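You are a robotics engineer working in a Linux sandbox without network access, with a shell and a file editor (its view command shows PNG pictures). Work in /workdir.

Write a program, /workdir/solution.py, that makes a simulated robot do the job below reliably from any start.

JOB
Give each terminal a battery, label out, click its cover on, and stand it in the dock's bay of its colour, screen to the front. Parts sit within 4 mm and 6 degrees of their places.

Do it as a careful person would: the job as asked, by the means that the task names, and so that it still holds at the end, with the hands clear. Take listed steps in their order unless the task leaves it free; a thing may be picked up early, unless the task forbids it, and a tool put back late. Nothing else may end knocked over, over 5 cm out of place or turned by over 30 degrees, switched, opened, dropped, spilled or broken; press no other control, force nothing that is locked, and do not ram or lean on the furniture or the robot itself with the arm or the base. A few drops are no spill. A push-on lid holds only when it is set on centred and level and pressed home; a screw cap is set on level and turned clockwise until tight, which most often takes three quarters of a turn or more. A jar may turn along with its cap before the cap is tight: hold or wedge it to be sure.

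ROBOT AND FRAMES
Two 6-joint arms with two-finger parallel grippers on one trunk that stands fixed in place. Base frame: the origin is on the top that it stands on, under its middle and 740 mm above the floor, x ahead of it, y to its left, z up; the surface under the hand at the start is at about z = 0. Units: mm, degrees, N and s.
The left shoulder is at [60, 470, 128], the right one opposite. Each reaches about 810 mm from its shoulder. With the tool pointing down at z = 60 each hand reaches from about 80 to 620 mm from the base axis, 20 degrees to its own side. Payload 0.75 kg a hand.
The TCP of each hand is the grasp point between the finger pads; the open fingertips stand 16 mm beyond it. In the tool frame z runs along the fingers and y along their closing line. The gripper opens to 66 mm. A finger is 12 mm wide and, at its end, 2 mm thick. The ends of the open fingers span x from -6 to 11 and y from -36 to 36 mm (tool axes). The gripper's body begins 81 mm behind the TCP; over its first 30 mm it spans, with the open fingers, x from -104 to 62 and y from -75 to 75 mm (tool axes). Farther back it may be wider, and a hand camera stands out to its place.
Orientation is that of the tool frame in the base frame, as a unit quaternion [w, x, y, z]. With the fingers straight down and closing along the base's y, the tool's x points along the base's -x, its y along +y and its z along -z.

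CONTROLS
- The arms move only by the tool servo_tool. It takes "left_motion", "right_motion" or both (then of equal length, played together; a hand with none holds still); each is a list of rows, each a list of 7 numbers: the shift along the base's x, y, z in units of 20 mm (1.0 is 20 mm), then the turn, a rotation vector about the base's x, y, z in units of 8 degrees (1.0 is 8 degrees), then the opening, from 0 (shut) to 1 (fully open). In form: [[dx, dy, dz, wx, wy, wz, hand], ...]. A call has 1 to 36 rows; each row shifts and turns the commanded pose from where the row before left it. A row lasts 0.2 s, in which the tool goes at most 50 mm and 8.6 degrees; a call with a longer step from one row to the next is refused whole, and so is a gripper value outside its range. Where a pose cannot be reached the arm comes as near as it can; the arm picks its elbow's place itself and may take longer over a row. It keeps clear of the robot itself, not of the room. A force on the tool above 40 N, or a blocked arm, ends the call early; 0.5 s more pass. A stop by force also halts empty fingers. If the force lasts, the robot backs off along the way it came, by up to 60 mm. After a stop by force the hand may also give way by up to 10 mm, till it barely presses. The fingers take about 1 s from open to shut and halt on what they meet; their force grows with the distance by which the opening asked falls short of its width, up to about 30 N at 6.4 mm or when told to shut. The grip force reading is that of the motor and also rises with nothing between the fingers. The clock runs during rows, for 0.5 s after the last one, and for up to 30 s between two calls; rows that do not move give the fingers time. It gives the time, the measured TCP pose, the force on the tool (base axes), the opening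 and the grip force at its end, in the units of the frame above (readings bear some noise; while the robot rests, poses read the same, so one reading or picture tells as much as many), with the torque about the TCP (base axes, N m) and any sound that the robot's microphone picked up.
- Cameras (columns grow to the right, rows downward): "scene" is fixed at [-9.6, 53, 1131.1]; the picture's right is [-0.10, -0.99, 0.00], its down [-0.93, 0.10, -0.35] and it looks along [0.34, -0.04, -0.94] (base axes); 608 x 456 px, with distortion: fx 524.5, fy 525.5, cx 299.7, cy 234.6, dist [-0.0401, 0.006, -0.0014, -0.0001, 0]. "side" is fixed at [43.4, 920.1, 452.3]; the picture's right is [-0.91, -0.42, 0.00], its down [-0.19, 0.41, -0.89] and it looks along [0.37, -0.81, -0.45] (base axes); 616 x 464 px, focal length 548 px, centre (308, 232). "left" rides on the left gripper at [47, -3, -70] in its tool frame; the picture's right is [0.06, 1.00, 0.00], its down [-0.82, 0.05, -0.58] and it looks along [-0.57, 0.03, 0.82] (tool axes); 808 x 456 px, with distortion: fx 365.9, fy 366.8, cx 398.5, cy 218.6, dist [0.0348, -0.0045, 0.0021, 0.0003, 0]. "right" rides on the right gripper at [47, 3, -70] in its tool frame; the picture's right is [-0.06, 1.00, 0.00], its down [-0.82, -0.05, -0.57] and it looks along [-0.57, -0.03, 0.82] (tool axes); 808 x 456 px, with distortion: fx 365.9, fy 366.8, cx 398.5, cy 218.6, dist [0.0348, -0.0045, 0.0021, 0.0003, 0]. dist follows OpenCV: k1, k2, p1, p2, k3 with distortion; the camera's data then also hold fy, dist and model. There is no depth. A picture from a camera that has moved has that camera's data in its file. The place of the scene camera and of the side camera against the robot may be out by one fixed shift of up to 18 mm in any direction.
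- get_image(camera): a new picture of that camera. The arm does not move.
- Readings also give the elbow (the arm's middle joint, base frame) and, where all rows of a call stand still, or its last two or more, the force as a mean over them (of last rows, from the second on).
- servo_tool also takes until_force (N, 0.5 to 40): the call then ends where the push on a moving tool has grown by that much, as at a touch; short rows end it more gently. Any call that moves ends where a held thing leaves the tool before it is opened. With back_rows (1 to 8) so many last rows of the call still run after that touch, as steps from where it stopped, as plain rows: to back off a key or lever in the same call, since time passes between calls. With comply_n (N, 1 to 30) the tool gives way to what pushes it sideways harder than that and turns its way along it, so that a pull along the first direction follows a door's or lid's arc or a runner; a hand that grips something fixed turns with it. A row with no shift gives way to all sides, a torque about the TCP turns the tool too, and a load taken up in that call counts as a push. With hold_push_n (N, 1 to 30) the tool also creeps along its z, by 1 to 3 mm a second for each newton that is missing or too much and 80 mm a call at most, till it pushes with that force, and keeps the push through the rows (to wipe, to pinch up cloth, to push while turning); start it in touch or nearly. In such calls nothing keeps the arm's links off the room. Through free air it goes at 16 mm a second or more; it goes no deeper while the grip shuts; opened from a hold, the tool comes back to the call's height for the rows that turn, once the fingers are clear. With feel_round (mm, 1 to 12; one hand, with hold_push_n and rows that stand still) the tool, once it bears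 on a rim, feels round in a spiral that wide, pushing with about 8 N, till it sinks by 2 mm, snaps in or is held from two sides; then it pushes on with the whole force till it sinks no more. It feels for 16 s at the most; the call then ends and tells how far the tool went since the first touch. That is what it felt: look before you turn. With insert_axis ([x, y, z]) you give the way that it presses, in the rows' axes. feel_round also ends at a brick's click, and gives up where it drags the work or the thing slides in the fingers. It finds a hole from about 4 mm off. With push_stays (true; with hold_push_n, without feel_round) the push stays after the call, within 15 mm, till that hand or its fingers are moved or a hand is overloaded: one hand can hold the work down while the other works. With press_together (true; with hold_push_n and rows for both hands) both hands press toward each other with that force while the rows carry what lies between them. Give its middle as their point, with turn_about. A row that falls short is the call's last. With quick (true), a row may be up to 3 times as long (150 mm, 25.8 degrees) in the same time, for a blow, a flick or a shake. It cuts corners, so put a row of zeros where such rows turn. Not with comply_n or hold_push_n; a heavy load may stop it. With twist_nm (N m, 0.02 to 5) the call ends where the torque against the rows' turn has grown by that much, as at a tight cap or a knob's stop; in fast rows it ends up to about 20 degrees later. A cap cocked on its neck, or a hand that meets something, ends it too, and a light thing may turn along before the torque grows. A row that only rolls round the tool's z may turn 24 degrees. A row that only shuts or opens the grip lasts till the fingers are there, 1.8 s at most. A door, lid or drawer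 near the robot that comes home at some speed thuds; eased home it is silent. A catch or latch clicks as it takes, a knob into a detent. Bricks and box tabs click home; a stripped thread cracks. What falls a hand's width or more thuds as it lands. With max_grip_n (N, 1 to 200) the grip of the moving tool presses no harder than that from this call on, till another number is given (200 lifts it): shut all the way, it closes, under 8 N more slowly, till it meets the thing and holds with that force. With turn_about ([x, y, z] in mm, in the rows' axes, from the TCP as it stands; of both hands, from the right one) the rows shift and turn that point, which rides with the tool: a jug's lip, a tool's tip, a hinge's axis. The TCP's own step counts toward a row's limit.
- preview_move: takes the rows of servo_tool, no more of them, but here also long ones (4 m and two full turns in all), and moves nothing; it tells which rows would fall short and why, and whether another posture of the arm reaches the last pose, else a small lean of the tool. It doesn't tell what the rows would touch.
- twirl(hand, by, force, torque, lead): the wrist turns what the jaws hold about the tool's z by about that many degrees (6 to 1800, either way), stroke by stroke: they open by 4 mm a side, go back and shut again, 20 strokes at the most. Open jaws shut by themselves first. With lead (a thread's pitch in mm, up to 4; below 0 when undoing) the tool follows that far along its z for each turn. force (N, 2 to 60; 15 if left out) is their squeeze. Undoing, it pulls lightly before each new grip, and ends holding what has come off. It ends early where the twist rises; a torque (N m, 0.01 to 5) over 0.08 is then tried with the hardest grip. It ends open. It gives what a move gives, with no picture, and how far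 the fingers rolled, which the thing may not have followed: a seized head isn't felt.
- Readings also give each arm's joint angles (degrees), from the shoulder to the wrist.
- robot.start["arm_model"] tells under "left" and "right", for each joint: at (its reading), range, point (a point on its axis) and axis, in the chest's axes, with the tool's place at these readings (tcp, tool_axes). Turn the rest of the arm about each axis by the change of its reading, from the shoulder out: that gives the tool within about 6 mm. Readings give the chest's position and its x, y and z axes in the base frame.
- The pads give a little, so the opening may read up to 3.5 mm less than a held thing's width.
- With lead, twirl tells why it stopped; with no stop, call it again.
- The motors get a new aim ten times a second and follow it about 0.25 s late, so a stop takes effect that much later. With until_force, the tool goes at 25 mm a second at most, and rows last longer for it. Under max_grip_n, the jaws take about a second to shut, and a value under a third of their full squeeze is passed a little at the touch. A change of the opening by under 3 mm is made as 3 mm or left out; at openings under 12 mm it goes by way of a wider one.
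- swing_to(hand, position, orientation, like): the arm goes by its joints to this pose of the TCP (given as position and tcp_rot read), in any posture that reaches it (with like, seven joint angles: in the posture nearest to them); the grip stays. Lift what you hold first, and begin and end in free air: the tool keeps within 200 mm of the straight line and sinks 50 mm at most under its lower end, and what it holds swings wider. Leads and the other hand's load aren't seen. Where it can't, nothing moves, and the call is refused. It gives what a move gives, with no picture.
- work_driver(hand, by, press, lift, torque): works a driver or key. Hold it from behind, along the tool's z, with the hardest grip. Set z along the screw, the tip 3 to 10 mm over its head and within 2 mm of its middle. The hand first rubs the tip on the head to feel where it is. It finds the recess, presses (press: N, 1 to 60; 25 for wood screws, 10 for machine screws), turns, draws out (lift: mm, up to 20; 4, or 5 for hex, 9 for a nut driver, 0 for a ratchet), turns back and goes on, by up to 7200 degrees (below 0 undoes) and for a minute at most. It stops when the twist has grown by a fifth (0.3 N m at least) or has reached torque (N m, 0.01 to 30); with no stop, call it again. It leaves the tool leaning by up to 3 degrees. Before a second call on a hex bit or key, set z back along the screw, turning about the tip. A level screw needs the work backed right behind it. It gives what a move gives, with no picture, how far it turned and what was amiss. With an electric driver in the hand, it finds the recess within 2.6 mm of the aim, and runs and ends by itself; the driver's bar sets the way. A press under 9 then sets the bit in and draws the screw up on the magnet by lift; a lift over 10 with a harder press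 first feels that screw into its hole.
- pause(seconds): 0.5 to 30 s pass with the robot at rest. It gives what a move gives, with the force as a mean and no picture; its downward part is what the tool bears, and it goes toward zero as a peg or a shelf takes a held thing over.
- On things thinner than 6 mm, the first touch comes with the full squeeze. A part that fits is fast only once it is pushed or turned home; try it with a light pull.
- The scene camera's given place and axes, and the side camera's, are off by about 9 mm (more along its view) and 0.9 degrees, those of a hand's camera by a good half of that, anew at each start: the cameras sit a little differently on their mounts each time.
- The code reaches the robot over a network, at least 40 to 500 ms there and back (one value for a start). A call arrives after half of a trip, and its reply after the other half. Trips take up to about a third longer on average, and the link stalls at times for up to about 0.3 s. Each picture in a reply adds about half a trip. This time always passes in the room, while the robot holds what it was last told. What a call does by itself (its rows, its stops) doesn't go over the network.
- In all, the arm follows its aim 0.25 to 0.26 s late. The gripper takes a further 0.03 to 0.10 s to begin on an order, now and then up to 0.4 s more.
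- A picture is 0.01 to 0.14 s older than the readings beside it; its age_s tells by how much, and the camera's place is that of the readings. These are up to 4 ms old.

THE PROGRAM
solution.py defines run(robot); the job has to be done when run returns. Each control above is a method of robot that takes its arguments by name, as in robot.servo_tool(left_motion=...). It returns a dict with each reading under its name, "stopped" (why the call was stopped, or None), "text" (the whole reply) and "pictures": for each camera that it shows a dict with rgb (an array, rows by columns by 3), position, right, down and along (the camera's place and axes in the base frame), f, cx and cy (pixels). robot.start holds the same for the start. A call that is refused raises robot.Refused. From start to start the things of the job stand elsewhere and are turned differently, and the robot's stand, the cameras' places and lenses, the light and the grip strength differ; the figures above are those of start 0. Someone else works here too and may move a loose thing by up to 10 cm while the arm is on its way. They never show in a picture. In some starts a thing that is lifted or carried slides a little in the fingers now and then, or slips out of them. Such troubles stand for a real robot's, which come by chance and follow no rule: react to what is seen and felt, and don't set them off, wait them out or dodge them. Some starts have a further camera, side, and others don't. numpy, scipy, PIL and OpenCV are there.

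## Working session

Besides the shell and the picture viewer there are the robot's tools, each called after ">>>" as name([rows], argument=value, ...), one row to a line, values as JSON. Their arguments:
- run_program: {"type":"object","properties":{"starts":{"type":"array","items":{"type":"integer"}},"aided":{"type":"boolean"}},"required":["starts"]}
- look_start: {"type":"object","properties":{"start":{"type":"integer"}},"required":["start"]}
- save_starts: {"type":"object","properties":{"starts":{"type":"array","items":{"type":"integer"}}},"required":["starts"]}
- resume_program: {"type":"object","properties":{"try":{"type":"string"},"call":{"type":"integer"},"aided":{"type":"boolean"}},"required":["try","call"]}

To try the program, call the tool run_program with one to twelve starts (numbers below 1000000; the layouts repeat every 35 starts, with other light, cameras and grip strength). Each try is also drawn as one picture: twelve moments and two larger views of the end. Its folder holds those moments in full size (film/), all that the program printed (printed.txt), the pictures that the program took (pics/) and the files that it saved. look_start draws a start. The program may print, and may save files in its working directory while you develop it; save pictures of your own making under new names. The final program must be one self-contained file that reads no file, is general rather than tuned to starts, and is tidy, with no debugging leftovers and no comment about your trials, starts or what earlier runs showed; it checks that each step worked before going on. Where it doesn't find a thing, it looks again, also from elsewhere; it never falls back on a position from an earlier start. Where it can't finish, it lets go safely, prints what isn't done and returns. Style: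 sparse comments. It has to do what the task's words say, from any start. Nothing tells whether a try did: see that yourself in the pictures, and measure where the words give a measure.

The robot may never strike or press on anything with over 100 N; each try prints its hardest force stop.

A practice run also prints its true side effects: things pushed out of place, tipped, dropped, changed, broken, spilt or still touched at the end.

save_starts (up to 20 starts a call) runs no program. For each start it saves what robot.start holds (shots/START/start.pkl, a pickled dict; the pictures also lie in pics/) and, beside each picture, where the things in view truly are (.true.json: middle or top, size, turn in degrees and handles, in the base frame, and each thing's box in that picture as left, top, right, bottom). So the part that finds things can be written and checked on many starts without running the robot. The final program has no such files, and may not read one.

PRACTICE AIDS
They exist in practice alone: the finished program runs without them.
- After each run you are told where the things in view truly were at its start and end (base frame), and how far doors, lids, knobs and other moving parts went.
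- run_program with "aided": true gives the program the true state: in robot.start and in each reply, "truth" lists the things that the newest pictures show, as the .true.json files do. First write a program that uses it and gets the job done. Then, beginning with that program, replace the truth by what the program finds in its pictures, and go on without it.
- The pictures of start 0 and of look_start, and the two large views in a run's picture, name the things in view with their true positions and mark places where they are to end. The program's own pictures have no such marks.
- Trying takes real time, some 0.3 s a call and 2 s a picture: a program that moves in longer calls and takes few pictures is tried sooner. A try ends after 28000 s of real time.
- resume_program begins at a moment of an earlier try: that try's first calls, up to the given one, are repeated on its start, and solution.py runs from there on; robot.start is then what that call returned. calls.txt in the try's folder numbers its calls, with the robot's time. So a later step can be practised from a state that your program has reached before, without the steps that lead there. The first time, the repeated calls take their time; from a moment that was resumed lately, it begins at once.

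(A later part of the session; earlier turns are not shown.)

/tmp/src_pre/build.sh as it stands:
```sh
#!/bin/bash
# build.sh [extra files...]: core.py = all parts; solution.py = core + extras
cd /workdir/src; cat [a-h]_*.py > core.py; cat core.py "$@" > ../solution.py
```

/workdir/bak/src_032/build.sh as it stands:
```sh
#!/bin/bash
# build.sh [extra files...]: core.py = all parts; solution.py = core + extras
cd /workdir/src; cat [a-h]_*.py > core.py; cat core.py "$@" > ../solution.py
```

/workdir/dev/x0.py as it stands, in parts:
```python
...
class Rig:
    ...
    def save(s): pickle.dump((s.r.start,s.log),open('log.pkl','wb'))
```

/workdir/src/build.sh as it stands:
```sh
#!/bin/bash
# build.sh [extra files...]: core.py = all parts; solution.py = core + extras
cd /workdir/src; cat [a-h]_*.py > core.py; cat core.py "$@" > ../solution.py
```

View /workdir/runs/032_start130/film.png

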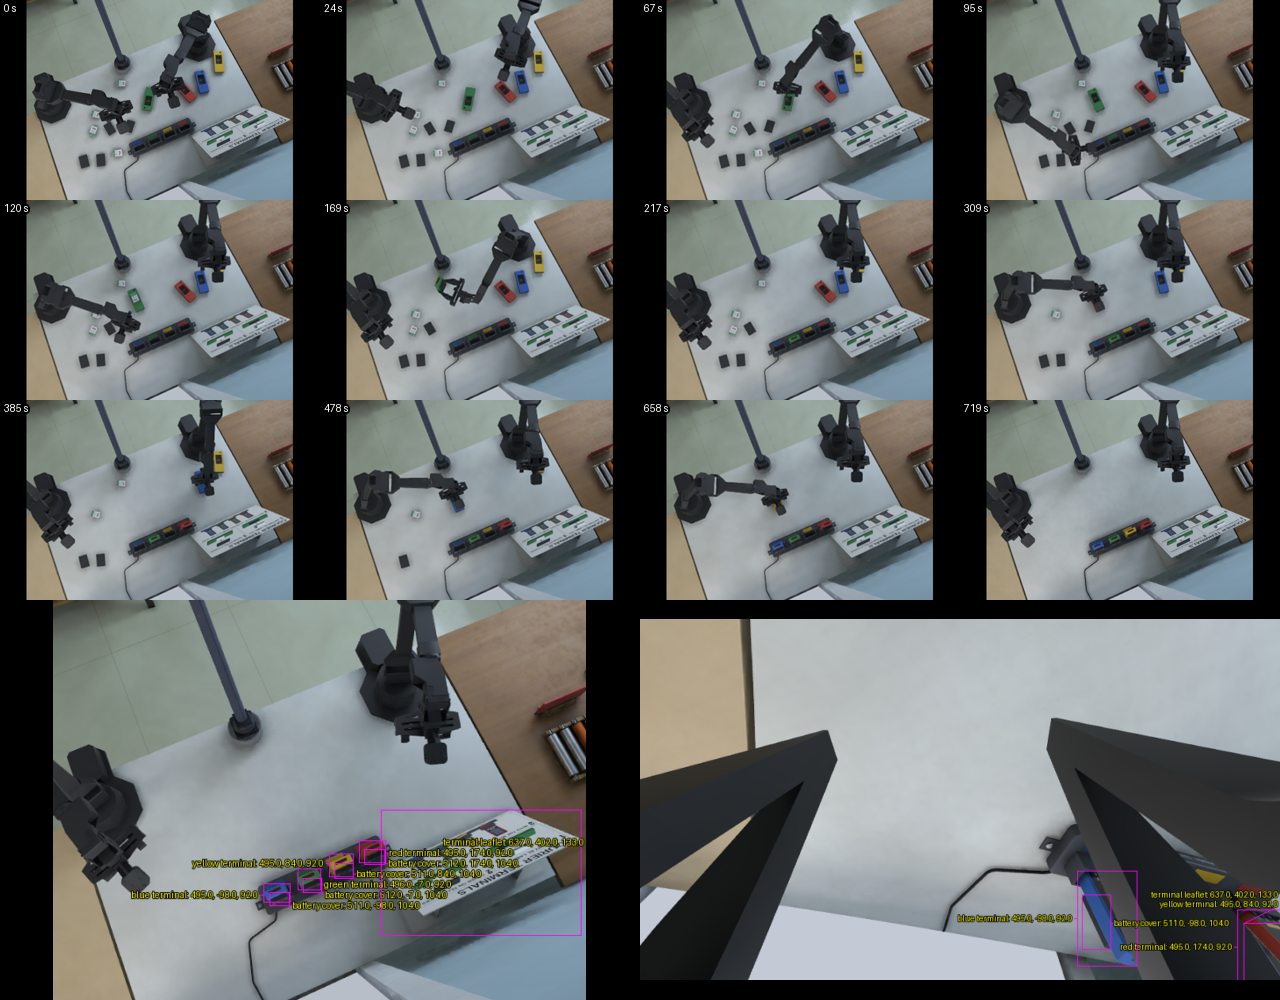

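```bash
cd /workdir; cat src/e_arm.py
```

```text
# ---------------------------------------------------------------- arms

class Setback(Exception):
    """A step did not work out; the job is taken up again from what is then seen."""


class NoPlace(Setback):
    """There is nowhere to lay a thing down."""


# The joints' readings are off by a constant and by a smaller part that drifts with the posture.
OFFSET_SIGMA = np.full(6, 2.0)
DRIFT_SIGMA = np.array([0.06, 0.09, 0.09, 0.09, 0.09, 0.07])
SHOULDER_SIGMA = np.full(3, 4.0)
DRIFT_RANGE = 80
# How far a joint trails its aim because of friction, and how much it scatters.
PLAY = np.array([0.25, 0.7, 0.38, 0.06, 0.05, 0.13])
SCATTER = np.array([0.07, 0.1, 0.17, 0.1, 0.17, 0.1])
MOST_SAG = np.array([2, 3, 4, 7, 5, 7])
# In N mm per degree.
STIFFNESS = np.array([750, 4600, 4000, 180, 650, 180])
FULL_GAP = 66
FINGERTIP = np.array([3, 0, 16])
# Sections of a finger: height along the tool, x from and to, thickness.
FINGER = ((16, -2, 9, 3), (5, -6, 11, 7), (-8, -11, 14, 13), (-28, -18, 18, 21), (-50, -28, 28, 45), (-81, -30, 30, 45))
GRIPPER_POINTS = np.vstack([box_points(low, high, 30) for low, high in GRIPPER])
FINGER_POINTS = np.array([(x, y, z) for z, x0, x1, t in FINGER for x in (x0, (x0 + x1) / 2, x1) for y in (0, t)])


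def tool_points(gap):
    finger = FINGER_POINTS + gap / 2 * Y
    return np.vstack([GRIPPER_POINTS, finger, finger * [1, -1, 1]])


class Arm:
    """Moves one arm by its true joint angles, as far as they are known."""

    def __init__(self, robot, name, estimates):
        self.robot, self.name, self.side, self.filter = robot, name, SIDES[name], estimates
        self.nominal = shoulder(self.side)
        self.errors = np.zeros(15)
        estimates.add(self, np.r_[OFFSET_SIGMA, DRIFT_SIGMA, SHOULDER_SIGMA])
        self.mount = pose((47.2, -2.9 * self.side, -69.5), (90 - 3.45 * self.side) * Z) @ pose(turn=-35.11 * X)
        self.eye = Frame(estimates, self, (5, 4, 7, 0.4, 0.4, 0.4))
        self.white = None
        self.has_seen_dock = False
        self.held = None
        self.opening = 1.0
        self.clicks = 0
        self.bias = np.zeros(3)
        self.read(robot.start)
        self.aim = self.reading.copy()
        self.last_look = self.reading.copy()
        self.trail = np.zeros(6)
        self.sag = np.zeros(6)

    def read(self, reply):
        w, x, y, z = reply[f'{self.name}_tcp_rot']
        self.reported = reply[f'{self.name}_position']
        T = pose(self.reported + self.bias, Rotation.from_quat([x, y, z, w]).as_rotvec() / RAD)
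        self.reading = solve(self.nominal, T)
        self.gap = reply[f'{self.name}_finger_gap']
        self.correct(0)

    def read_camera(self, picture):
        u, _, v = np.linalg.svd(np.c_[picture['right'], picture['down'], picture['along']])
        T = frame(*(u @ v).T, picture['position']) @ inverse(self.mount)
        self.bias += 0.2 * np.clip(T[:3, 3] - self.reported - self.bias, -1, 1)
        self.reading = solve(self.nominal, T)
        keep = np.exp(-norm(self.reading - self.last_look) / DRIFT_RANGE)
        self.filter.loosen(self.states[6:12], DRIFT_SIGMA * np.sqrt(1 - keep**2) + 0.005, keep)
        self.errors[6:12] *= keep
        self.last_look = self.reading
        self.correct(0)

    def correct(self, step):
        self.errors += step
        self.joints = self.reading + self.errors[:6] + self.errors[6:12]
        self.shoulder = self.nominal + self.errors[12:]
        *self.frames, self.T = chain(self.shoulder, self.joints)

    def solve(self, T):
        return solve(self.shoulder, T)

    @property
    def offset(self):
        return self.joints - self.reading

    def margin(self, joints):
        return min((joints - self.offset - JOINT_LOW).min(), (JOINT_HIGH + self.offset - joints).min())

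    def jacobian(self):
        J = np.zeros((6, len(self.filter.P)))
        columns = [adjoint(T)[:, 3:] @ axis for T, (_, axis) in zip(self.frames, LINKS)]
        J[:, self.states] = np.c_[np.transpose(columns * 2), np.eye(6, 3)]
        return J

    @property
    def camera(self):
        return self.eye.T @ self.mount

    def boxes(self):
        boxes = [(self.T, low, high) for low, high in GRIPPER]
        for (z1, *_), (z0, x0, x1, t) in zip(FINGER, FINGER[1:]):
            y = self.gap / 2
            boxes += [(self.T, (x0, y, z0), (x1, y + t, z1)), (self.T, (x0, -y - t, z0), (x1, -y, z1))]
        return boxes + [(self.frames[1], (-35, -50, 0), (70, 50, 330)), (self.frames[2], (0, -40, -30), (320, 40, 30))]

    def servo(self, rows, **options):
        try:
            reply = self.robot.servo_tool(**{f'{self.name}_motion': rows}, **options)
        except self.robot.Refused as refusal:
            self.aim = self.reading + self.sag
            return str(refusal)
        self.read(reply)
        log('reply', self, reply)
        self.clicks += 'snap' in str(reply.get('heard'))
        if reply['stopped']:
            self.aim = self.reading.copy()
        elif any('out of reach' in key for key in reply) and np.abs(self.aim - self.reading - self.sag).max() > 1.5:
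            self.aim = self.reading + self.sag
            return 'out of reach'
        return reply['stopped']

    def rows_to(self, aim, speed):
        """Rows that take the commanded pose to the joints `aim` at up to `speed` mm a row."""
        def steps(count):
            poses = [forward(self.nominal, q) for q in np.linspace(self.aim, aim, count + 1)]
            return np.array([np.r_[b[:3, 3] - a[:3, 3], rotvec(b[:3, :3] @ a[:3, :3].T)]
                             for a, b in zip(poses, poses[1:])])
        probe = steps(1 + int(np.abs(aim - self.aim).max() // 10))
        count = max(len(probe) * max(norm(probe[:, :3], axis=1).max() / speed, norm(probe[:, 3:], axis=1).max() / 7.5),
                    np.abs(aim - self.aim).max() / 9, 1)
        rows = steps(int(np.ceil(count))) / np.repeat([20, 8], 3)
        self.aim = aim
        return [row.tolist() + [self.opening] for row in rows]

    def follow(self, path, speed=36, free=True, **options):
        """Runs through a list of joint angles. A free move also learns how far the arm sags."""
        rows, here, run = [], self.joints, 0
        for joints in path:
            step = joints - here
            self.trail = np.where(np.abs(step) > SCATTER, np.sign(step), self.trail)
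            run = np.maximum(run * self.trail, 0) * self.trail + step
            rows += self.rows_to(joints - self.offset + self.sag + PLAY * self.trail, speed)
            here = joints
        rows.append([0] * 6 + [self.opening])
        for i in range(0, len(rows), 36):
            if stopped := self.servo(rows[i:i + 36], **options):
                return stopped
        if free:
            lag = self.aim - self.reading - self.sag
            self.trail = np.where(run * self.trail > 1.5, self.trail, np.clip(lag / PLAY, -1, 1))
            surprise = lag - PLAY * self.trail
            log('    sag', self.name, self.sag, surprise)
            sag = self.sag + surprise - 0.5 * np.clip(surprise, -SCATTER, SCATTER)
            # More than the arm can sag means that the robot's aim is not the one kept here.
            self.sag = np.clip(sag, -MOST_SAG, MOST_SAG)
            self.aim = self.aim + self.sag - sag
        return None

    def line_path(self, goal, start=None):
        start = self.T if start is None else start
        step = twist(inverse(start) @ goal)
        count = 1 + int(max(norm(step[:3]) / 20, norm(step[3:]) / 6))
        return [self.solve(start @ pose(step[:3] * t, step[3:] * t)) for t in np.arange(1, count + 1) / count]

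    def line(self, goal, speed=25, **options):
        return self.follow(self.line_path(goal), speed, **options)

    def push(self, rest, force):
        """Leans from the aim `rest` so that the tool bears with a force without creeping sideways."""
        torques = [T[:3, :3] @ axis @ np.cross((self.T - T)[:3, 3], force) for T, (_, axis) in zip(self.frames, LINKS)]
        return self.servo(self.rows_to(rest + torques / STIFFNESS, 4) + [[0] * 6 + [self.opening]] * 2)

    def wipe(self, goal, force):
        """Goes to a pose while the fingertips bear on what lies just under them, and lifts off."""
        step = self.solve(goal) - self.joints
        rows = [[0] * 6 + [self.opening]] * 5 + self.rows_to(self.aim + step, 6)
        stopped = self.servo(rows, hold_push_n=force) or self.servo([[0, 0, 1, 0, 0, 0, self.opening]] * 3)
        if not stopped:
            self.trail = np.sign(self.joints - self.solve(goal))
            self.aim = self.reading + self.sag + PLAY * self.trail
        return stopped

    def grip(self, gap, **options):
        self.opening = float(np.clip(gap / FULL_GAP, 0, 1))
        return self.servo([[0] * 6 + [self.opening]] * 2, **options)

    def miss(self, goal):
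        """From the tool to a goal: the shift in base axes and the angle."""
        return goal[:3, 3] - self.T[:3, 3], norm(rotvec(goal[:3, :3] @ self.T[:3, :3].T))
```

```bash
cd /workdir; cat src/h_job.py
```

```text
# ---------------------------------------------------------------- skills

class Skills(Planner):
    """Single steps; each checks its result and raises Setback if it is amiss."""

    def check(self, arm, stopped):
        if stopped:
            raise Setback(f'the {arm.name} arm was stopped')

    def travel(self, arm, goal):
        if not (route := self.route(arm, goal)):
            raise Setback(f'the {arm.name} arm has no free way')
        self.check(arm, arm.follow(route))

    def slide(self, arm, goal, **options):
        self.check(arm, arm.line(goal, **options))

    def parked(self, arm):
        return norm(arm.miss(self.home(arm))[0]) < 30

    def park(self, arm):
        if not self.parked(arm):
            if not self.route(arm, self.home(arm)):
                self.travel(self.other(arm), self.home(self.other(arm)))
            self.travel(arm, self.home(arm))

    def confirm(self, arm, *things):
        """Takes a picture in which the things have to show; only what is held may be out of sight."""
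        view = self.look(arm)
        for thing in things:
            if thing.seen is False or not (thing.seen or thing.parent):
                if not thing.parent and thing is not self.dock:
                    thing.lose()
                raise Setback(f'the {thing.name} is not where it was')
        return view

    def align(self, arm, goal, things, across, along, axis=Z):
        """Goes to the tool pose goal() until a picture agrees, across and along an axis."""
        for attempt in range(10):
            shift, turn = arm.miss(goal())
            if norm(np.cross(shift, axis)) > 20 or turn > 15:
                raise Setback(f'the {things[0].name} has moved')
            self.slide(arm, goal(), speed=15)
            self.confirm(arm, *things)
            shift, turn = arm.miss(goal())
            log('  align', shift, '%.1f' % turn)
            if max(norm(np.cross(shift, axis)) / across, abs(shift @ axis) / along, turn / 1.2) < 1 + 0.1 * attempt:
                return
        raise Setback(f'the {arm.name} arm does not settle')

    def clasp(self, arm, thing):
        """Shuts the fingers on a thing, which centres it between them."""
        local = inverse(arm.T) @ thing.T
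        across = local[:3, np.abs(local[1, :3]).argmax()]
        local[:3, :3] = pose(turn=np.cross(across, Y) * np.sign(across[1]) / RAD)[:3, :3] @ local[:3, :3]
        span = apply(local, thing.shape.surface)[:, 1]
        local[1, 3] -= (span.min() + span.max()) / 2
        self.check(arm, arm.grip(0))
        log('clasp', thing.name, arm.gap)
        if not -4.5 < arm.gap - np.ptp(span) < 2:
            raise Setback(f'the grip on the {thing.name} failed')
        thing.assume(arm.T @ local, (0.4, 1, 1, 1, 0.5, 0.5), arm)
        arm.held = thing

    def release(self, arm, T, sigma):
        thing, arm.held = arm.held, None
        thing.assume(T, sigma)
        self.check(arm, arm.grip(arm.gap + 9.5))

    def pick(self, thing, grasp):
        arm = grasp.arm

        def over(height):
            return above(thing.T, height) @ grasp.local

        log('pick', thing.name, arm.name, twist(thing.T), twist(grasp.local))
        self.park(self.other(arm))
        arm.opening = grasp.gap / FULL_GAP
        self.travel(arm, over(HOVER))
        view = self.confirm(arm, thing)
        if thing.kind == 'cover' and self.shows_inside(view, arm, thing) != thing.upturned:
            thing.assume(thing.T @ pose(COVER_BOX[1][2] * Z, 180 * Y), np.ones(6))
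            raise Setback('the cover lies the other way up')
        top = apply(thing.T, thing.shape.surface)[:, 2].max()
        clear = min(top - apply(over(0), FINGERTIP)[2] + 6, 38)
        self.align(arm, lambda: over(clear), [thing], 2.5, 4)
        self.align(arm, lambda: over(0), [thing], 1.8, 1.3)
        self.clasp(arm, thing)
        self.slide(arm, over(35))
        self.confirm(arm, thing)
        log('held', twist(thing.local @ grasp.local))

    def put_down(self, arm, T):
        thing = arm.held
        log('put', thing.name, twist(T))
        self.park(self.other(arm))
        self.travel(arm, raised(T, 30) @ inverse(thing.local))
        self.look(arm)
        self.slide(arm, raised(T, 6) @ inverse(thing.local), speed=12)
        self.look(arm)
        arm.line(raised(T, -0.5) @ inverse(thing.local), speed=4, free=False)
        self.release(arm, thing.T, ON_TABLE)
        thing.assume(thing.settled(), JUST_PLACED)
        self.slide(arm, arm.T @ pose(-HOVER * Z) if abs(T[2, 0]) > 0.3 else raised(arm.T, HOVER))
        self.confirm(arm, thing)

    def set_aside(self, arm):
        thing = arm.held
        hold = Grasp(arm, inverse(thing.local), FULL_GAP)
        for T in self.free_places(thing, WORK_SPOT if thing.kind == 'terminal' else STORE_SPOT * [1, arm.side]):
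            if self.can_take(thing, hold, T, 5):
                return self.put_down(arm, T)
        raise NoPlace(f'no place for the {thing.name}')

    def slide_clear(self, thing):
        """Slides a thing under the fingertips to where it can be taken."""
        (arm, local, gap), T = self.drag(thing)
        log('drag', thing.name, arm.name, twist(thing.T), twist(T), twist(local))
        self.park(self.other(arm))
        arm.opening = gap / FULL_GAP
        self.travel(arm, raised(thing.T @ local, HOVER))
        self.confirm(arm, thing)
        self.align(arm, lambda: raised(thing.T @ local, 5), [thing], 3, 2)
        thing.assume(T, ON_TABLE)
        thing.lose()
        self.check(arm, arm.wipe(raised(T @ local, 5), 5))
        arm.opening = 1.0

    def lower_onto(self, arm, terminal, seat, clear, depth):
        """Sets the held part down over its seat, as far as `depth`, trying again if it catches."""
        part = arm.held

        def over(height):
            return raised(terminal.T @ seat, height) @ inverse(part.local)

        self.travel(arm, over(clear + 30))
        self.slide(arm, over(clear + 9), speed=15)
        self.look(arm)
        for _ in range(4):
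            self.align(arm, lambda: over(clear), [terminal, part], 0.8, 2)
            self.slide(arm, over(depth), speed=4, free=False)
            terminal.doubt(0.3 * NUDGE)
            self.confirm(arm, terminal, part)
            offset = twist(inverse(terminal.T @ seat) @ part.T)
            log('  lowered', offset, arm.reply[f'{arm.name}_contact_force'])
            if offset[2] < depth + 3 and norm(offset[:2]) < 1.7:
                return
            self.slide(arm, raised(arm.T, clear + 4 - offset[2]), speed=8)
        raise Setback(f'the {part.name} does not go on the {terminal.name}')

    def attach(self, part, terminal, seat):
        """Makes a part that sits in its place one with the terminal; False if it does not sit there."""
        offset = twist(inverse(terminal.T @ seat) @ part.T)
        if norm(offset[:3]) > 3 or norm(offset[3:]) > 4.5:
            return False
        log('seated', part.name, offset)
        self.things.remove(part)
        terminal.stage += 1
        terminal.shape = terminal_shape(terminal.colour, terminal.stage)
        return True

    def leave_on(self, arm, terminal, seat):
        part = arm.held
        self.release(arm, terminal.T @ seat, (2, 2, 2, 3, 3, 3))
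        self.slide(arm, raised(arm.T, 20))
        terminal.doubt(NUDGE)
        self.confirm(arm, terminal, part)
        if not self.attach(part, terminal, seat):
            raise Setback(f'the {part.name} does not sit in its place')
        self.slide(arm, raised(arm.T, 20))

    def seat_battery(self, arm, terminal):
        tips = apply(inverse(arm.held.local), FINGERTIP)[2]
        self.lower_onto(arm, terminal, BATTERY_SEAT, 15, np.clip(15.5 - tips, 2, 7))
        self.leave_on(arm, terminal, BATTERY_SEAT)

    def click_cover(self, arm, terminal):
        seat = COVER_SEAT @ pose(turn=180 * Z * (arm.held.local[0, 1] < 0))
        clicks = arm.clicks
        self.lower_onto(arm, terminal, seat, 9, 0.5)
        rest = arm.aim
        for force in (14, 20, 26, 32):
            self.check(arm, arm.push(rest, -force * Z))
            log('press', force, arm.reply[f'{arm.name}_contact_force'], arm.T[:3, 3])
            if arm.clicks > clicks:
                break
        else:
            raise Setback('the cover did not click')
        self.check(arm, arm.push(rest, 0 * Z))
        self.leave_on(arm, terminal, seat)

    def hand_over(self, grasp, onward):
        receiver, giver = grasp.arm, self.other(grasp.arm)
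        thing = giver.held
        T = self.handover_pose(grasp, onward)
        log('handover', twist(T))
        self.travel(giver, T)
        receiver.opening = 1.0

        def behind(distance):
            return thing.T @ grasp.local @ pose(-distance * Z)

        self.travel(receiver, behind(80))
        if thing.kind == 'battery':
            # Its ends look alike until the label shows.
            self.look(receiver)
            swap = pose(turn=180 * Z * (thing.seen is False))
            thing.local, grasp = thing.local @ swap, grasp._replace(local=swap @ grasp.local)
        self.confirm(receiver, thing)
        axis = receiver.T[:3, 2]
        self.align(receiver, lambda: behind(40), [thing], 2.5, 4, axis)
        self.align(receiver, lambda: behind(0), [thing], 1.8, 2, axis)
        self.clasp(receiver, thing)
        giver.held = None
        self.check(giver, giver.grip(FULL_GAP))
        self.slide(giver, giver.T @ pose(-70 * Z))
        self.confirm(receiver, thing)
        log('held', twist(thing.local @ grasp.local))

    def turn_over(self, thing, grasp):
        self.pick(thing, grasp)
        opposite = self.opposite_grasp(grasp.arm)
        self.hand_over(opposite, self.home(opposite.arm))
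        self.set_aside(opposite.arm)

    def bay_offset(self, terminal):
        return twist(inverse(self.in_bay(terminal)) @ terminal.T)

    def docked(self, terminal):
        if terminal.stage < 2 or terminal.parent or not terminal.known:
            return False
        offset = self.bay_offset(terminal)
        return abs(offset[1]) < 5 and norm(offset[:3]) < 9 and norm(offset[3:]) < 8

    def stand_in_bay(self, arm):
        terminal = arm.held

        def over(height):
            return self.in_bay(terminal, height) @ inverse(terminal.local)

        def sinks_to(height):
            self.slide(arm, over(height), speed=5, free=False)
            self.confirm(arm, self.dock, terminal)
            log('bay', height, self.bay_offset(terminal), arm.reply[f'{arm.name}_contact_force'])
            return self.bay_offset(terminal)[1] < height + 5

        self.park(self.other(arm))
        self.travel(arm, over(62))
        self.confirm(arm, self.dock, terminal)
        self.slide(arm, over(60))
        self.align(arm, lambda: over(47), [self.dock, terminal], 4, 5)
        for _ in range(4):
            self.align(arm, lambda: over(36), [self.dock, terminal], 1.2, 3)
            if sinks_to(20) and sinks_to(-1):
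                break
            self.slide(arm, raised(arm.T, 40 - self.bay_offset(terminal)[1]), speed=8)
        else:
            raise Setback(f'the {terminal.name} does not go into its bay')
        self.release(arm, self.in_bay(terminal), (1, 2, 1, 1.5, 1.5, 1.5))
        self.slide(arm, arm.T @ pose(-70 * Z))
        self.confirm(arm, self.dock, terminal)
        log('docked', self.bay_offset(terminal))
        if not self.docked(terminal):
            raise Setback(f'the {terminal.name} does not stand in its bay')


# ---------------------------------------------------------------- the job

# Views of the table, as arguments of over_table.
DOCK_VIEWS = ((48, 310, 290, -8, 0), (62, 300, 290, -5, -30), (35, 300, 310, -5, 35), (50, 260, 330, 10, 0))
TABLE_VIEWS = ((45, 220, 280, -20, 0), (60, 280, 280, -20, -45), (60, 280, 280, -20, -90), (30, 280, 280, -20, 0),
               (15, 340, 280, -20, 45), (75, 220, 280, 0, -45), (0, 220, 280, 15, 90))
# The steps that a terminal may take, a failed one counting twice.
PATIENCE = 24


class Job(Skills):
    """Picks the next step from how things stand, so that it can go on after any setback."""

    upset = False

    def lost(self):
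        return [thing for thing in self.things if not thing.known]

    def loose(self):
        return [t for t in self.things if t.known and t is not self.dock and not t.parent and not self.docked(t)]

    def view_from(self, arm, T):
        """Takes a survey picture from a pose, if there is a way to it."""
        if route := self.route(arm, T):
            self.check(arm, arm.follow(route))
            self.look(arm, survey=True)
        return bool(route)

    def survey(self):
        for arm in self.arms:
            self.park(arm)
        for arm in self.arms:
            for view in DOCK_VIEWS:
                self.view_from(arm, over_table(arm.side, *view))
                if arm.has_seen_dock:
                    break
            self.park(arm)
        for i, view in enumerate(TABLE_VIEWS):
            if i < 4 or self.lost():
                for arm in self.arms:
                    self.view_from(arm, over_table(arm.side, *view))

    def look_round(self, thing):
        """Looks at a thing's place from several sides, till two views agree on how it lies."""
        sightings = 0
        for arm, T in self.viewpoints(thing.T[:3, 3] * [1, 1, 0]):
            self.park(self.other(arm))
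            if not self.view_from(arm, T):
                continue
            if thing.seen is False:
                thing.lose()
            sightings = sightings + bool(thing.seen) if thing.known else 0
            if sightings == 2:
                break
        if thing.known:
            log('found', thing.name, twist(thing.T), thing.roll, thing.awry())
            thing.astray = False
            if not thing.awry():
                thing.assume(thing.settled(), JUST_PLACED)

    def find_lost(self):
        """Looks where each lost thing was last, and then over the whole table."""
        for thing in self.lost():
            if thing.astray:
                self.look_round(thing)
        if self.lost():
            self.survey()
        for thing in self.things:
            if thing.known and thing.astray:
                self.look_round(thing)
        for part, terminal in product(self.loose(), self.loose()):
            if (part.kind, terminal.kind, terminal.stage) == ('battery', 'terminal', 0):
                self.attach(part, terminal, BATTERY_SEAT)

    def relocate(self, thing, near, suits=lambda T: True):
        if not (grasp := self.grasp(thing, thing.T)):
            self.slide_clear(thing)
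            return self.find_lost()
        if thing.upturned:
            return self.turn_over(thing, grasp)
        for T in self.free_places(thing, near):
            if (thing.roll % 180 or suits(T)) and (grasp := self.grasp(thing, thing.T, later=[T])):
                self.pick(thing, grasp)
                return self.put_down(grasp.arm, T)
        raise NoPlace(f'no place for the {thing.name}')

    def store(self, thing, suits):
        self.relocate(thing, STORE_SPOT * np.sign([1, thing.T[1, 3]]), suits)

    def lay_out(self, terminal):
        """Brings a terminal to where both hands reach it; if there is no room, clears a thing away."""
        try:
            self.relocate(terminal, WORK_SPOT, lambda T: self.workable(terminal, T, spare=5))
        except NoPlace:
            thing = min(self.loose(), key=lambda t: (t is terminal, norm(t.T[:2, 3] - WORK_SPOT)))
            self.store(thing, lambda T: norm(T[:2, 3] - WORK_SPOT) > 200)

    def fit_part(self, terminal):
        steps = ('battery', BATTERY_SEAT, self.seat_battery), ('cover', COVER_SEAT, self.click_cover)
        kind, seat, fit = steps[terminal.stage]
        parts = sorted((t for t in self.loose() if t.kind == kind), key=lambda t: norm((t.T - self.dock.T)[:2, 3]))
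        if not parts:
            raise Setback(f'no {kind} is to be seen')

        def grasp_for(part, T):
            return self.grasp(part, T, self.arms[::-1], least_tilt=-12, later=[raised(terminal.T @ seat, 5)])

        for part in parts:
            if grasp := grasp_for(part, part.T):
                self.pick(part, grasp)
                return fit(grasp.arm, terminal)
        self.relocate(parts[0], STORE_SPOT * [1, -1], lambda T: grasp_for(parts[0], T))

    def deliver(self, terminal):
        """Takes a finished terminal to its bay, but first moves what would then be shut in."""
        docked = [(self.in_bay(terminal), *solid) for solid in terminal.shape.solids]
        for thing in self.loose():
            if thing is not terminal and self.grasp(thing, thing.T) and not self.grasp(thing, thing.T, extra=docked):
                return self.store(thing, lambda T: self.grasp(thing, T, extra=docked))
        grasp = self.docking_grasp(terminal)
        if self.can_take(terminal, grasp, terminal.T, 1.5):
            self.pick(terminal, grasp)
        else:
            self.pick(terminal, Grasp(self.other(grasp.arm), BACK_GRASP, FULL_GAP))
            self.hand_over(grasp, self.in_bay(terminal, 60) @ grasp.local)
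        self.stand_in_bay(grasp.arm)

    def advance(self, terminal):
        if self.docked(terminal):
            return
        if not terminal.known or not self.dock.known:
            raise Setback(f'the {terminal.name} or its bay is not to be seen')
        ready = terminal.stage == 2 and self.workable(terminal, terminal.T)
        awry = [t for t in self.loose() if (t.awry() or t.upturned) and not (t is terminal and ready)]
        thing = max(awry, key=lambda t: apply(t.T, t.shape.surface)[:, 2].mean(), default=terminal)
        if thing is not terminal:
            self.relocate(thing, thing.T[:2, 3])
        elif awry or not self.workable(terminal, terminal.T):
            self.lay_out(terminal)
        elif terminal.stage < 2:
            self.fit_part(terminal)
        else:
            self.deliver(terminal)

    def back_off(self, arm):
        goal = raised(arm.T, 45) if arm.held else arm.T @ pose(-60 * Z)
        boxes, points = Boxes(self.boxes(arm, [arm.held])), self.load(arm)
        now, then = (self.clearance(arm, arm.solve(T), boxes, points) for T in (arm.T, goal))
        if not self.parked(arm) and arm.margin(arm.solve(goal)) > -5 and then > min(now, 20) - 3:
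            arm.line(goal, speed=12)

    def recover(self):
        """Frees the hands, finds what has gone astray and puts down what is still held."""
        for arm in self.arms:
            arm.grip(0 if arm.held else arm.gap + 8)
            if arm.held and arm.gap < 8:
                arm.held.lose()
                arm.held = None
        for arm in sorted(self.arms, key=lambda arm: bool(arm.held)):
            self.back_off(arm)
            arm.opening = float(not arm.held)
        self.find_lost()
        for arm in self.arms:
            if arm.held:
                self.set_aside(arm)

    def attempt(self, step, *arguments):
        try:
            if self.upset:
                self.recover()
            self.upset = False
            step(*arguments)
        except Setback as setback:
            print(setback)
            self.upset = True
        return not self.upset

    def finish(self):
        for arm in self.arms:
            self.park(arm)

    def work(self):
        self.attempt(self.survey)
        effort = dict.fromkeys(self.terminals, 0)
        while waiting := [t for t in self.terminals if not self.docked(t) and effort[t] < PATIENCE]:
            terminal = min(waiting, key=lambda t: (-t.stage, norm(t.T[:2, 3] - WORK_SPOT)))
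            effort[terminal] += 1 if self.attempt(self.advance, terminal) else 2
        any(self.attempt(self.finish) for _ in range(3))
        for terminal in self.terminals:
            if not self.docked(terminal):
                missing = ('has no battery, has no cover and ', 'has no cover and ', '')[terminal.stage]
                print(f'Not done: the {terminal.name} {missing}is not in its bay.')


def run(robot):
    Job(robot).work()
```

```bash
cd /workdir; ls runs/032_start130/pics | tail -70 | tr '\n' ' '; tail -5 runs/032_start130/calls.txt; cat src/dbg.py
```

```text
478_right.json 478_right.png 480_right.json 480_right.png 482_right.json 482_right.png 484_right.json 484_right.png 487_right.json 487_right.png 490_right.json 490_right.png 492_right.json 492_right.png 494_right.json 494_right.png 496_right.json 496_right.png 499_right.json 499_right.png 503_right.json 503_right.png 505_right.json 505_right.png 507_right.json 507_right.png 510_right.json 510_right.png 513_right.json 513_right.png 515_right.json 515_right.png 517_right.json 517_right.png 519_right.json 519_right.png 521_right.json 521_right.png 527_right.json 527_right.png 530_right.json 530_right.png 532_right.json 532_right.png 535_right.json 535_right.png 538_right.json 538_right.png 541_left.json 541_left.png 543_left.json 543_left.png 545_left.json 545_left.png 547_left.json 547_left.png 551_left.json 551_left.png 555_left.json 555_left.png 558_left.json 558_left.png 560_left.json 560_left.png 562_left.json 562_left.png 564_left.json 564_left.png 567_left.json 567_left.png 515 709.5 s get_image
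516 710.9 s servo_tool
517 712.7 s servo_tool
518 712.8 s get_image
519 719.0 s servo_tool


# ================================================================ dev harness
import pickle, sys, time, traceback
sys.path.insert(0, '/workdir/dev')
from draw import overlay
np.set_printoptions(precision=1, suppress=True, linewidth=200)
_C = type('C', (), dict(inverse=staticmethod(inverse)))
LOG = open('log.txt', 'w')


def log(*a):
    if a[0] == 'reply':
        a[1].reply = a[2]
        return
    print(Tap.n, *a, file=LOG, flush=True)


class Tap:
    n = 0

    def __init__(s, robot):
        s.robot, s.start, s.Refused, s.record = robot, robot.start, robot.Refused, open('calls.pkl', 'wb')
        pickle.dump(s.start, s.record)
        s.truth = s.start.get('truth')

    def __getattr__(s, name):
        def call(**k):
            r = getattr(s.robot, name)(**k)
            Tap.n += 1
            s.truth = r.get('truth', s.truth)
            pickle.dump((name, k, r), s.record)
            s.record.flush()
            odd = {a: b for a, b in r.items() if 'of reach' in a or not a.startswith(('left', 'right', 'chest', 'time_s', 'pictures', 'truth', 'text', 'stop', 'taken')) and b != 'snap'}
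            if r.get('stopped') or odd:
                log('REPLY', r.get('stopped'), odd)
            return r
        return call


def snapshot(w):
    r = w.robot
    w.robot = w.left.robot = w.right.robot = None
    import io
    b = io.BytesIO()
    pickle.dump({'P': w.filter.P.astype(np.float32), 'bays': w.bays,
                 'arms': [{k: v for k, v in vars(a).items() if k not in ('filter', 'eye', 'held', 'reply', 'frames')} | {'eye': a.eye.local, 'held': w.things.index(a.held) if a.held else None} for a in w.arms],
                 'things': [{k: v for k, v in vars(t).items() if k not in ('filter', 'shape', 'parent')} | {'parent': t.parent and t.parent.name} for t in w.things]}, b)
    w.robot = w.left.robot = w.right.robot = r
    open(f'{Tap.n + 1:04d}.state', 'wb').write(b.getvalue())


def resumed(robot, run, n):
    from st import restore
    j = Job(robot)
    restore(type('C', (), dict(terminal_shape=staticmethod(terminal_shape))), j, f'/workdir/runs/{run}/{n:04d}.state')
    return j


_look = World.look


def look(self, arm, *a, **k):
    snapshot(self)
    t0 = time.process_time()
    view = _look(self, arm, *a, **k)
    log('look', arm.name[0], ''.join({True: '+', False: 'x', None: '.'}[t.seen] if t.known else '_' for t in self.things), '%.1fs' % (time.process_time() - t0))
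    cv2.imwrite(f'{Tap.n:04d}.jpg', overlay(_C, self, arm, view), [cv2.IMWRITE_JPEG_QUALITY, 85])
    return view


World.look = look
_init = Setback.__init__
LIMIT = 6


def _count(s, m):
    global LIMIT
    log('SETBACK', m)
    _init(s, m)
    LIMIT -= 1
    if LIMIT < 0:
        raise RuntimeError('too many: ' + m)


Setback.__init__ = _count
_run = run


def run(robot):
    t0 = time.time()
    try:
        (main if 'main' in globals() else _run)(Tap(robot))
    except Exception:
        log(traceback.format_exc()); print(traceback.format_exc().strip().split('\n')[-1])
    print('calls', Tap.n, 'wall %.0f cpu %.0f' % (time.time() - t0, time.process_time()))
```

```bash
cd /workdir; ./py - <<'E'
from PIL import Image
names=['494_right','499_right','503_right','505_right','513_right','521_right']
ims=[Image.open(f'runs/032_start130/pics/{n}.png').resize((404,228)) for n in names]
W=Image.new('RGB',(404*3,456))
for i,m in enumerate(ims): W.paste(m,(404*(i%3),228*(i//3)))
W.save('tmp/v.png')
E
src/build.sh dbg.py
```

```text
(no output)
```

View /workdir/tmp/v.png

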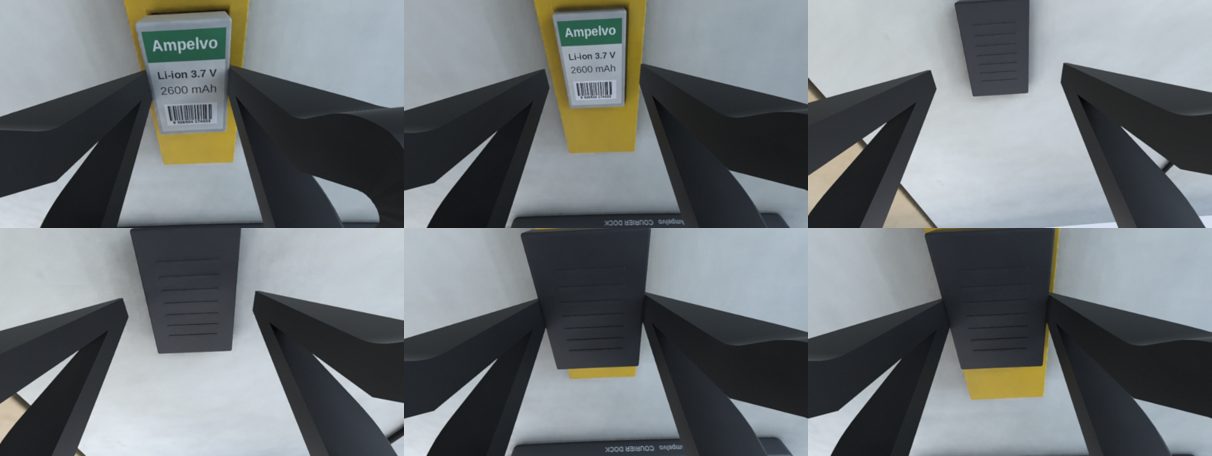

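>>> run_program(starts=[128,130,133,135,126])

```text
start 128: the program ran to its end; ended at 877 s after 615 calls; force stops 0; side effects: none; picture: runs/033_start128/film.png
truly, at the start (base frame, mm): red terminal middle [312.0, 162.0, 11.0], turned 176.0 degrees; battery pack middle [290.0, -46.0, 9.0], turned 101.0 degrees; yellow terminal middle [389.0, 425.0, 11.0], turned 128.0 degrees; battery pack middle [284.0, -418.0, 9.0], turned 105.0 degrees; green terminal middle [390.0, -5.0, 11.0], turned 2.0 degrees; battery pack middle [269.0, -289.0, 9.0], turned -27.0 degrees; blue terminal middle [296.0, 293.0, 11.0], turned 99.0 degrees; battery pack middle [198.0, -201.0, 9.0], turned -79.0 degrees; battery cover middle [334.0, -142.0, 6.0], turned -75.0 degrees; battery cover middle [410.0, -257.0, 6.0], turned -104.0 degrees; battery cover middle [522.0, -382.0, 6.0], turned -69.0 degrees; battery cover middle [462.0, -520.0, 6.0], turned -145.0 degrees; terminal leaflet middle [633.0, 275.0, 133.0], turned -89.0 degrees
truly, at the end (base frame, mm): red terminal middle [495.0, 72.0, 92.0], turned 90.0 degrees; battery pack middle [504.0, -108.0, 103.0], turned 90.0 degrees; yellow terminal middle [494.0, -16.0, 92.0], turned 90.0 degrees; battery pack middle [502.0, -17.0, 103.0], turned 90.0 degrees; green terminal middle [494.0, -107.0, 92.0], turned 90.0 degrees; battery pack middle [503.0, 73.0, 103.0], turned 90.0 degrees; blue terminal middle [495.0, -198.0, 92.0], turned 90.0 degrees; battery pack middle [505.0, -198.0, 103.0], turned 90.0 degrees; battery cover middle [511.0, -107.0, 104.0], turned -90.0 degrees; battery cover middle [512.0, 72.0, 104.0], turned -90.0 degrees; battery cover middle [511.0, -198.0, 104.0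], turned -90.0 degrees; battery cover middle [511.0, -16.0, 104.0], turned -90.0 degrees; terminal leaflet middle [633.0, 275.0, 133.0], turned -89.0 degrees; steel roller middle [455.0, 725.0, 24.0], turned -90.0 degrees
the green terminal is not where it was
the green terminal is not where it was
the cover is not where it was
the left arm was stopped
calls 615 wall 1856 cpu 109

start 130: the program ran to its end; ended at 699 s after 515 calls; force stops 0; side effects: none; picture: runs/033_start130/film.png
truly, at the start (base frame, mm): red terminal middle [301.0, 272.0, 11.0], turned 107.0 degrees; battery pack middle [470.0, -222.0, 9.0], turned 164.0 degrees; yellow terminal middle [213.0, 534.0, 11.0], turned 67.0 degrees; battery pack middle [302.0, -302.0, 9.0], turned -132.0 degrees; green terminal middle [255.0, 58.0, 11.0], turned -124.0 degrees; battery pack middle [217.0, -256.0, 9.0], turned 142.0 degrees; blue terminal middle [286.0, 385.0, 11.0], turned 78.0 degrees; battery pack middle [103.0, -54.0, 9.0], turned 154.0 degrees; battery cover middle [358.0, -104.0, 6.0], turned -130.0 degrees; battery cover middle [324.0, -212.0, 6.0], turned 99.0 degrees; battery cover middle [468.0, -321.0, 6.0], turned -107.0 degrees; battery cover middle [438.0, -409.0, 6.0], turned 84.0 degrees; terminal leaflet middle [637.0, 402.0, 133.0], turned -89.0 degrees
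truly, at the end (base frame, mm): red terminal middle [494.0, 172.0, 92.0], turned 90.0 degrees; battery pack middle [502.0, -7.0, 103.0], turned 90.0 degrees; yellow terminal middle [495.0, 84.0, 92.0], turned 89.0 degrees; battery pack middle [502.0, 172.0, 103.0], turned 90.0 degrees; green terminal middle [494.0, -8.0, 92.0], turned 90.0 degrees; blue terminal middle [495.0, -97.0, 92.0], turned 90.0 degrees; battery pack middle [505.0, -98.0, 103.0], turned 90.0 degrees; battery cover middle [511.0, -8.0, 104.0], turned -90.0 degrees; battery cover middle [511.0, 172.0, 104.0], turned 90.0 degrees; battery cover middle [511.0, -97.0, 104.0], turned -90.0 degrees; battery cover middle [511.0, 83.0, 104.0], turned 89.0 degrees; terminal leaflet middle [637.0, 402.0, 133.0], turned -89.0 degrees
the battery has moved
calls 515 wall 1583 cpu 81

start 133: the program ran to its end; ended at 746 s after 518 calls; force stops 0; side effects: terminal red is still touched; picture: runs/033_start133/film.png
truly, at the start (base frame, mm): red terminal middle [267.0, 289.0, 11.0], turned 85.0 degrees; battery pack middle [190.0, 32.0, 9.0], turned 98.0 degrees; yellow terminal middle [286.0, 560.0, 11.0], turned 104.0 degrees; battery pack middle [262.0, -249.0, 9.0], turned -86.0 degrees; green terminal middle [347.0, 141.0, 11.0], turned 80.0 degrees; battery pack middle [287.0, -50.0, 9.0], turned -26.0 degrees; blue terminal middle [388.0, 422.0, 11.0], turned -178.0 degrees; battery pack middle [166.0, -124.0, 9.0], turned -79.0 degrees; battery cover middle [390.0, -11.0, 6.0], turned 97.0 degrees; battery cover middle [332.0, -147.0, 6.0], turned -27.0 degrees; battery cover middle [445.0, -249.0, 6.0], turned 24.0 degrees; battery cover middle [409.0, -410.0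, 6.0], turned 128.0 degrees; terminal leaflet middle [621.0, 386.0, 133.0], turned -86.0 degrees
truly, at the end (base frame, mm): red terminal middle [494.0, 172.0, 149.0], turned 91.0 degrees; battery pack middle [502.0, -7.0, 103.0], turned 90.0 degrees; yellow terminal middle [286.0, 560.0, 11.0], turned 104.0 degrees; battery pack middle [262.0, -249.0, 9.0], turned -86.0 degrees; green terminal middle [494.0, -8.0, 92.0], turned 90.0 degrees; battery pack middle [181.0, -233.0, 9.0], turned 89.0 degrees; blue terminal middle [388.0, 422.0, 11.0], turned -178.0 degrees; battery pack middle [502.0, 172.0, 161.0], turned 91.0 degrees; battery cover middle [511.0, -8.0, 104.0], turned 90.0 degrees; battery cover middle [511.0, 172.0, 161.0], turned -89.0 degrees; battery cover middle [445.0, -249.0, 6.0], turned 24.0 degrees; battery cover middle [409.0, -410.0, 6.0], turned 128.0 degrees; terminal leaflet middle [621.0, 386.0, 133.0], turned -86.0 degrees
the left arm does not settle
the green terminal is not where it was
the left arm does not settle
the left arm does not settle
the left arm does not settle
the left arm does not settle
RuntimeError: too many: the dock is not where it was
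calls 518 wall 1508 cpu 86

start 135: the program ran to its end; ended at 742 s after 526 calls; force stops 0; side effects: none; picture: runs/033_start135/film.png
truly, at the start (base frame, mm): red terminal middle [360.0, 222.0, 11.0], turned 85.0 degrees; battery pack middle [381.0, -92.0, 9.0], turned 138.0 degrees; yellow terminal middle [208.0, 338.0, 11.0], turned 169.0 degrees; battery pack middle [191.0, -158.0, 9.0], turned -122.0 degrees; green terminal middle [312.0, 0.0, 11.0], turned -104.0 degrees; battery pack middle [304.0, -135.0, 9.0], turned -98.0 degrees; blue terminal middle [345.0, 347.0, 11.0], turned 117.0 degrees; battery pack middle [257.0, -386.0, 9.0], turned -114.0 degrees; battery cover middle [406.0, -169.0, 6.0], turned -86.0 degrees; battery cover middle [326.0, -250.0, 6.0], turned -102.0 degrees; battery cover middle [464.0, -371.0, 6.0], turned -53.0 degrees; battery cover middle [337.0, -463.0, 6.0], turned -3.0 degrees; terminal leaflet middle [627.0, 312.0, 133.0], turned -87.0 degrees
truly, at the end (base frame, mm): red terminal middle [495.0, 124.0, 92.0], turned 90.0 degrees; battery pack middle [502.0, -57.0, 103.0], turned 90.0 degrees; yellow terminal middle [494.0, 34.0, 92.0], turned 90.0 degrees; battery pack middle [502.0, 33.0, 103.0], turned 90.0 degrees; green terminal middle [495.0, -58.0, 92.0], turned 90.0 degrees; battery pack middle [502.0, 124.0, 103.0], turned 90.0 degrees; blue terminal middle [495.0, -148.0, 92.0], turned 90.0 degrees; battery pack middle [505.0, -147.0, 103.0], turned 90.0 degrees; battery cover middle [511.0, -58.0, 104.0], turned -90.0 degrees; battery cover middle [511.0, 124.0, 104.0], turned -90.0 degrees; battery cover middle [511.0, 34.0, 104.0], turned -90.0 degrees; battery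 cover middle [511.0, -147.0, 104.0], turned 90.0 degrees; terminal leaflet middle [627.0, 312.0, 133.0], turned -87.0 degrees
calls 526 wall 1661 cpu 78

start 126: the program ran to its end; ended at 740 s after 460 calls; force stops 0; side effects: none; picture: runs/033_start126/film.png
truly, at the start (base frame, mm): red terminal middle [330.0, 288.0, 11.0], turned 91.0 degrees; battery pack middle [260.0, 65.0, 9.0], turned 101.0 degrees; yellow terminal middle [398.0, 537.0, 11.0], turned -177.0 degrees; battery pack middle [347.0, 70.0, 9.0], turned 55.0 degrees; green terminal middle [325.0, 191.0, 11.0], turned -64.0 degrees; battery pack middle [254.0, -69.0, 9.0], turned -60.0 degrees; blue terminal middle [423.0, 404.0, 11.0], turned 88.0 degrees; battery pack middle [248.0, -454.0, 9.0], turned 153.0 degrees; battery cover middle [358.0, -87.0, 6.0], turned -165.0 degrees; battery cover middle [296.0, -176.0, 6.0], turned -94.0 degrees; battery cover middle [360.0, -271.0, 6.0], turned -66.0 degrees; battery cover middle [515.0, -292.0, 6.0], turned -59.0 degrees; terminal leaflet middle [629.0, 408.0, 133.0], turned -90.0 degrees
truly, at the end (base frame, mm): red terminal middle [495.0, 174.0, 92.0], turned 90.0 degrees; battery pack middle [502.0, 174.0, 103.0], turned 90.0 degrees; yellow terminal middle [494.0, 82.0, 92.0], turned 90.0 degrees; battery pack middle [502.0, -8.0, 103.0], turned 90.0 degrees; green terminal middle [494.0, -8.0, 92.0], turned 90.0 degrees; battery pack middle [505.0, -96.0, 103.0], turned 91.0 degrees; blue terminal middle [495.0, -96.0, 92.0], turned 91.0 degrees; battery pack middle [505.0, 83.0, 103.0], turned 90.0 degrees; battery cover middle [511.0, -8.0, 104.0], turned -90.0 degrees; battery cover middle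 [511.0, 174.0, 104.0], turned -90.0 degrees; battery cover middle [511.0, 82.0, 104.0], turned -90.0 degrees; battery cover middle [512.0, -96.0, 104.0], turned -89.0 degrees; terminal leaflet middle [629.0, 408.0, 133.0], turned -90.0 degrees
calls 460 wall 1561 cpu 79
```

```bash
cd /workdir; grep -n "SETBACK\|REPLY" runs/033_start1*/log.txt | cut -c1-330; echo; grep -v "   sag" runs/033_start133/log.txt | grep -n -B28 -m1 "SETBACK" | cut -c1-200
```

```text
runs/033_start128/log.txt:155:126 SETBACK the green terminal is not where it was
runs/033_start128/log.txt:169:141 SETBACK the green terminal is not where it was
runs/033_start128/log.txt:439:354 SETBACK the cover is not where it was
runs/033_start128/log.txt:527:430 REPLY stopped in row 5 (left hand): the held thing left the tool; the commanded pose is now the measured one {}
runs/033_start128/log.txt:528:430 SETBACK the left arm was stopped
runs/033_start130/log.txt:372:297 SETBACK the battery has moved
runs/033_start133/log.txt:95:75 SETBACK the left arm does not settle
runs/033_start133/log.txt:172:135 SETBACK the green terminal is not where it was
runs/033_start133/log.txt:309:243 SETBACK the left arm does not settle
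runs/033_start133/log.txt:374:288 SETBACK the left arm does not settle
runs/033_start133/log.txt:481:367 SETBACK the left arm does not settle
runs/033_start133/log.txt:516:392 SETBACK the left arm does not settle
runs/033_start133/log.txt:680:518 SETBACK the dock is not where it was

27-49 look l +..+......... 0.1s
28-49   align [-4.  -2.1  6.8] 0.5
29-51 look l +..+......... 0.1s
30-51   align [-4.2 -1.8  6.5] 0.4
31-53 look l +..+......... 0.1s
32-53   align [-4.2 -1.6  6.3] 0.3
33-55 look l +..+......... 0.1s
34-55   align [-3.3 -0.8  6.2] 0.4
35-57 look l +..+......... 0.1s
36-57   align [-4.4  0.5  3.6] 0.4
37-59 look l +..+......... 0.1s
38-59   align [-4.4  0.5  3.5] 0.4
39-61 look l +..+......... 0.1s
40-61   align [-4.3  0.5  3.5] 0.4
41-63 look l +..+......... 0.1s
42-63   align [-4.4  0.7  3.5] 0.2
43-65 look l +..+......... 0.1s
44-65   align [-4.3  0.6  3.5] 0.3
45-67 look l +..+......... 0.1s
46-67   align [-4.3  0.6  3.5] 0.3
47-69 look l +..+......... 0.1s
48-69   align [-4.2  0.6  3.5] 0.3
49-71 look l +..+......... 0.1s
50-71   align [-4.3  0.4  3.6] 0.4
51-73 look l +..+......... 0.1s
52-73   align [-3.6 -0.3  3.5] 0.1
53-75 look l +..+......... 0.1s
54-75   align [-3.4 -0.3  3.6] 0.1
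55:75 SETBACK the left arm does not settle
```

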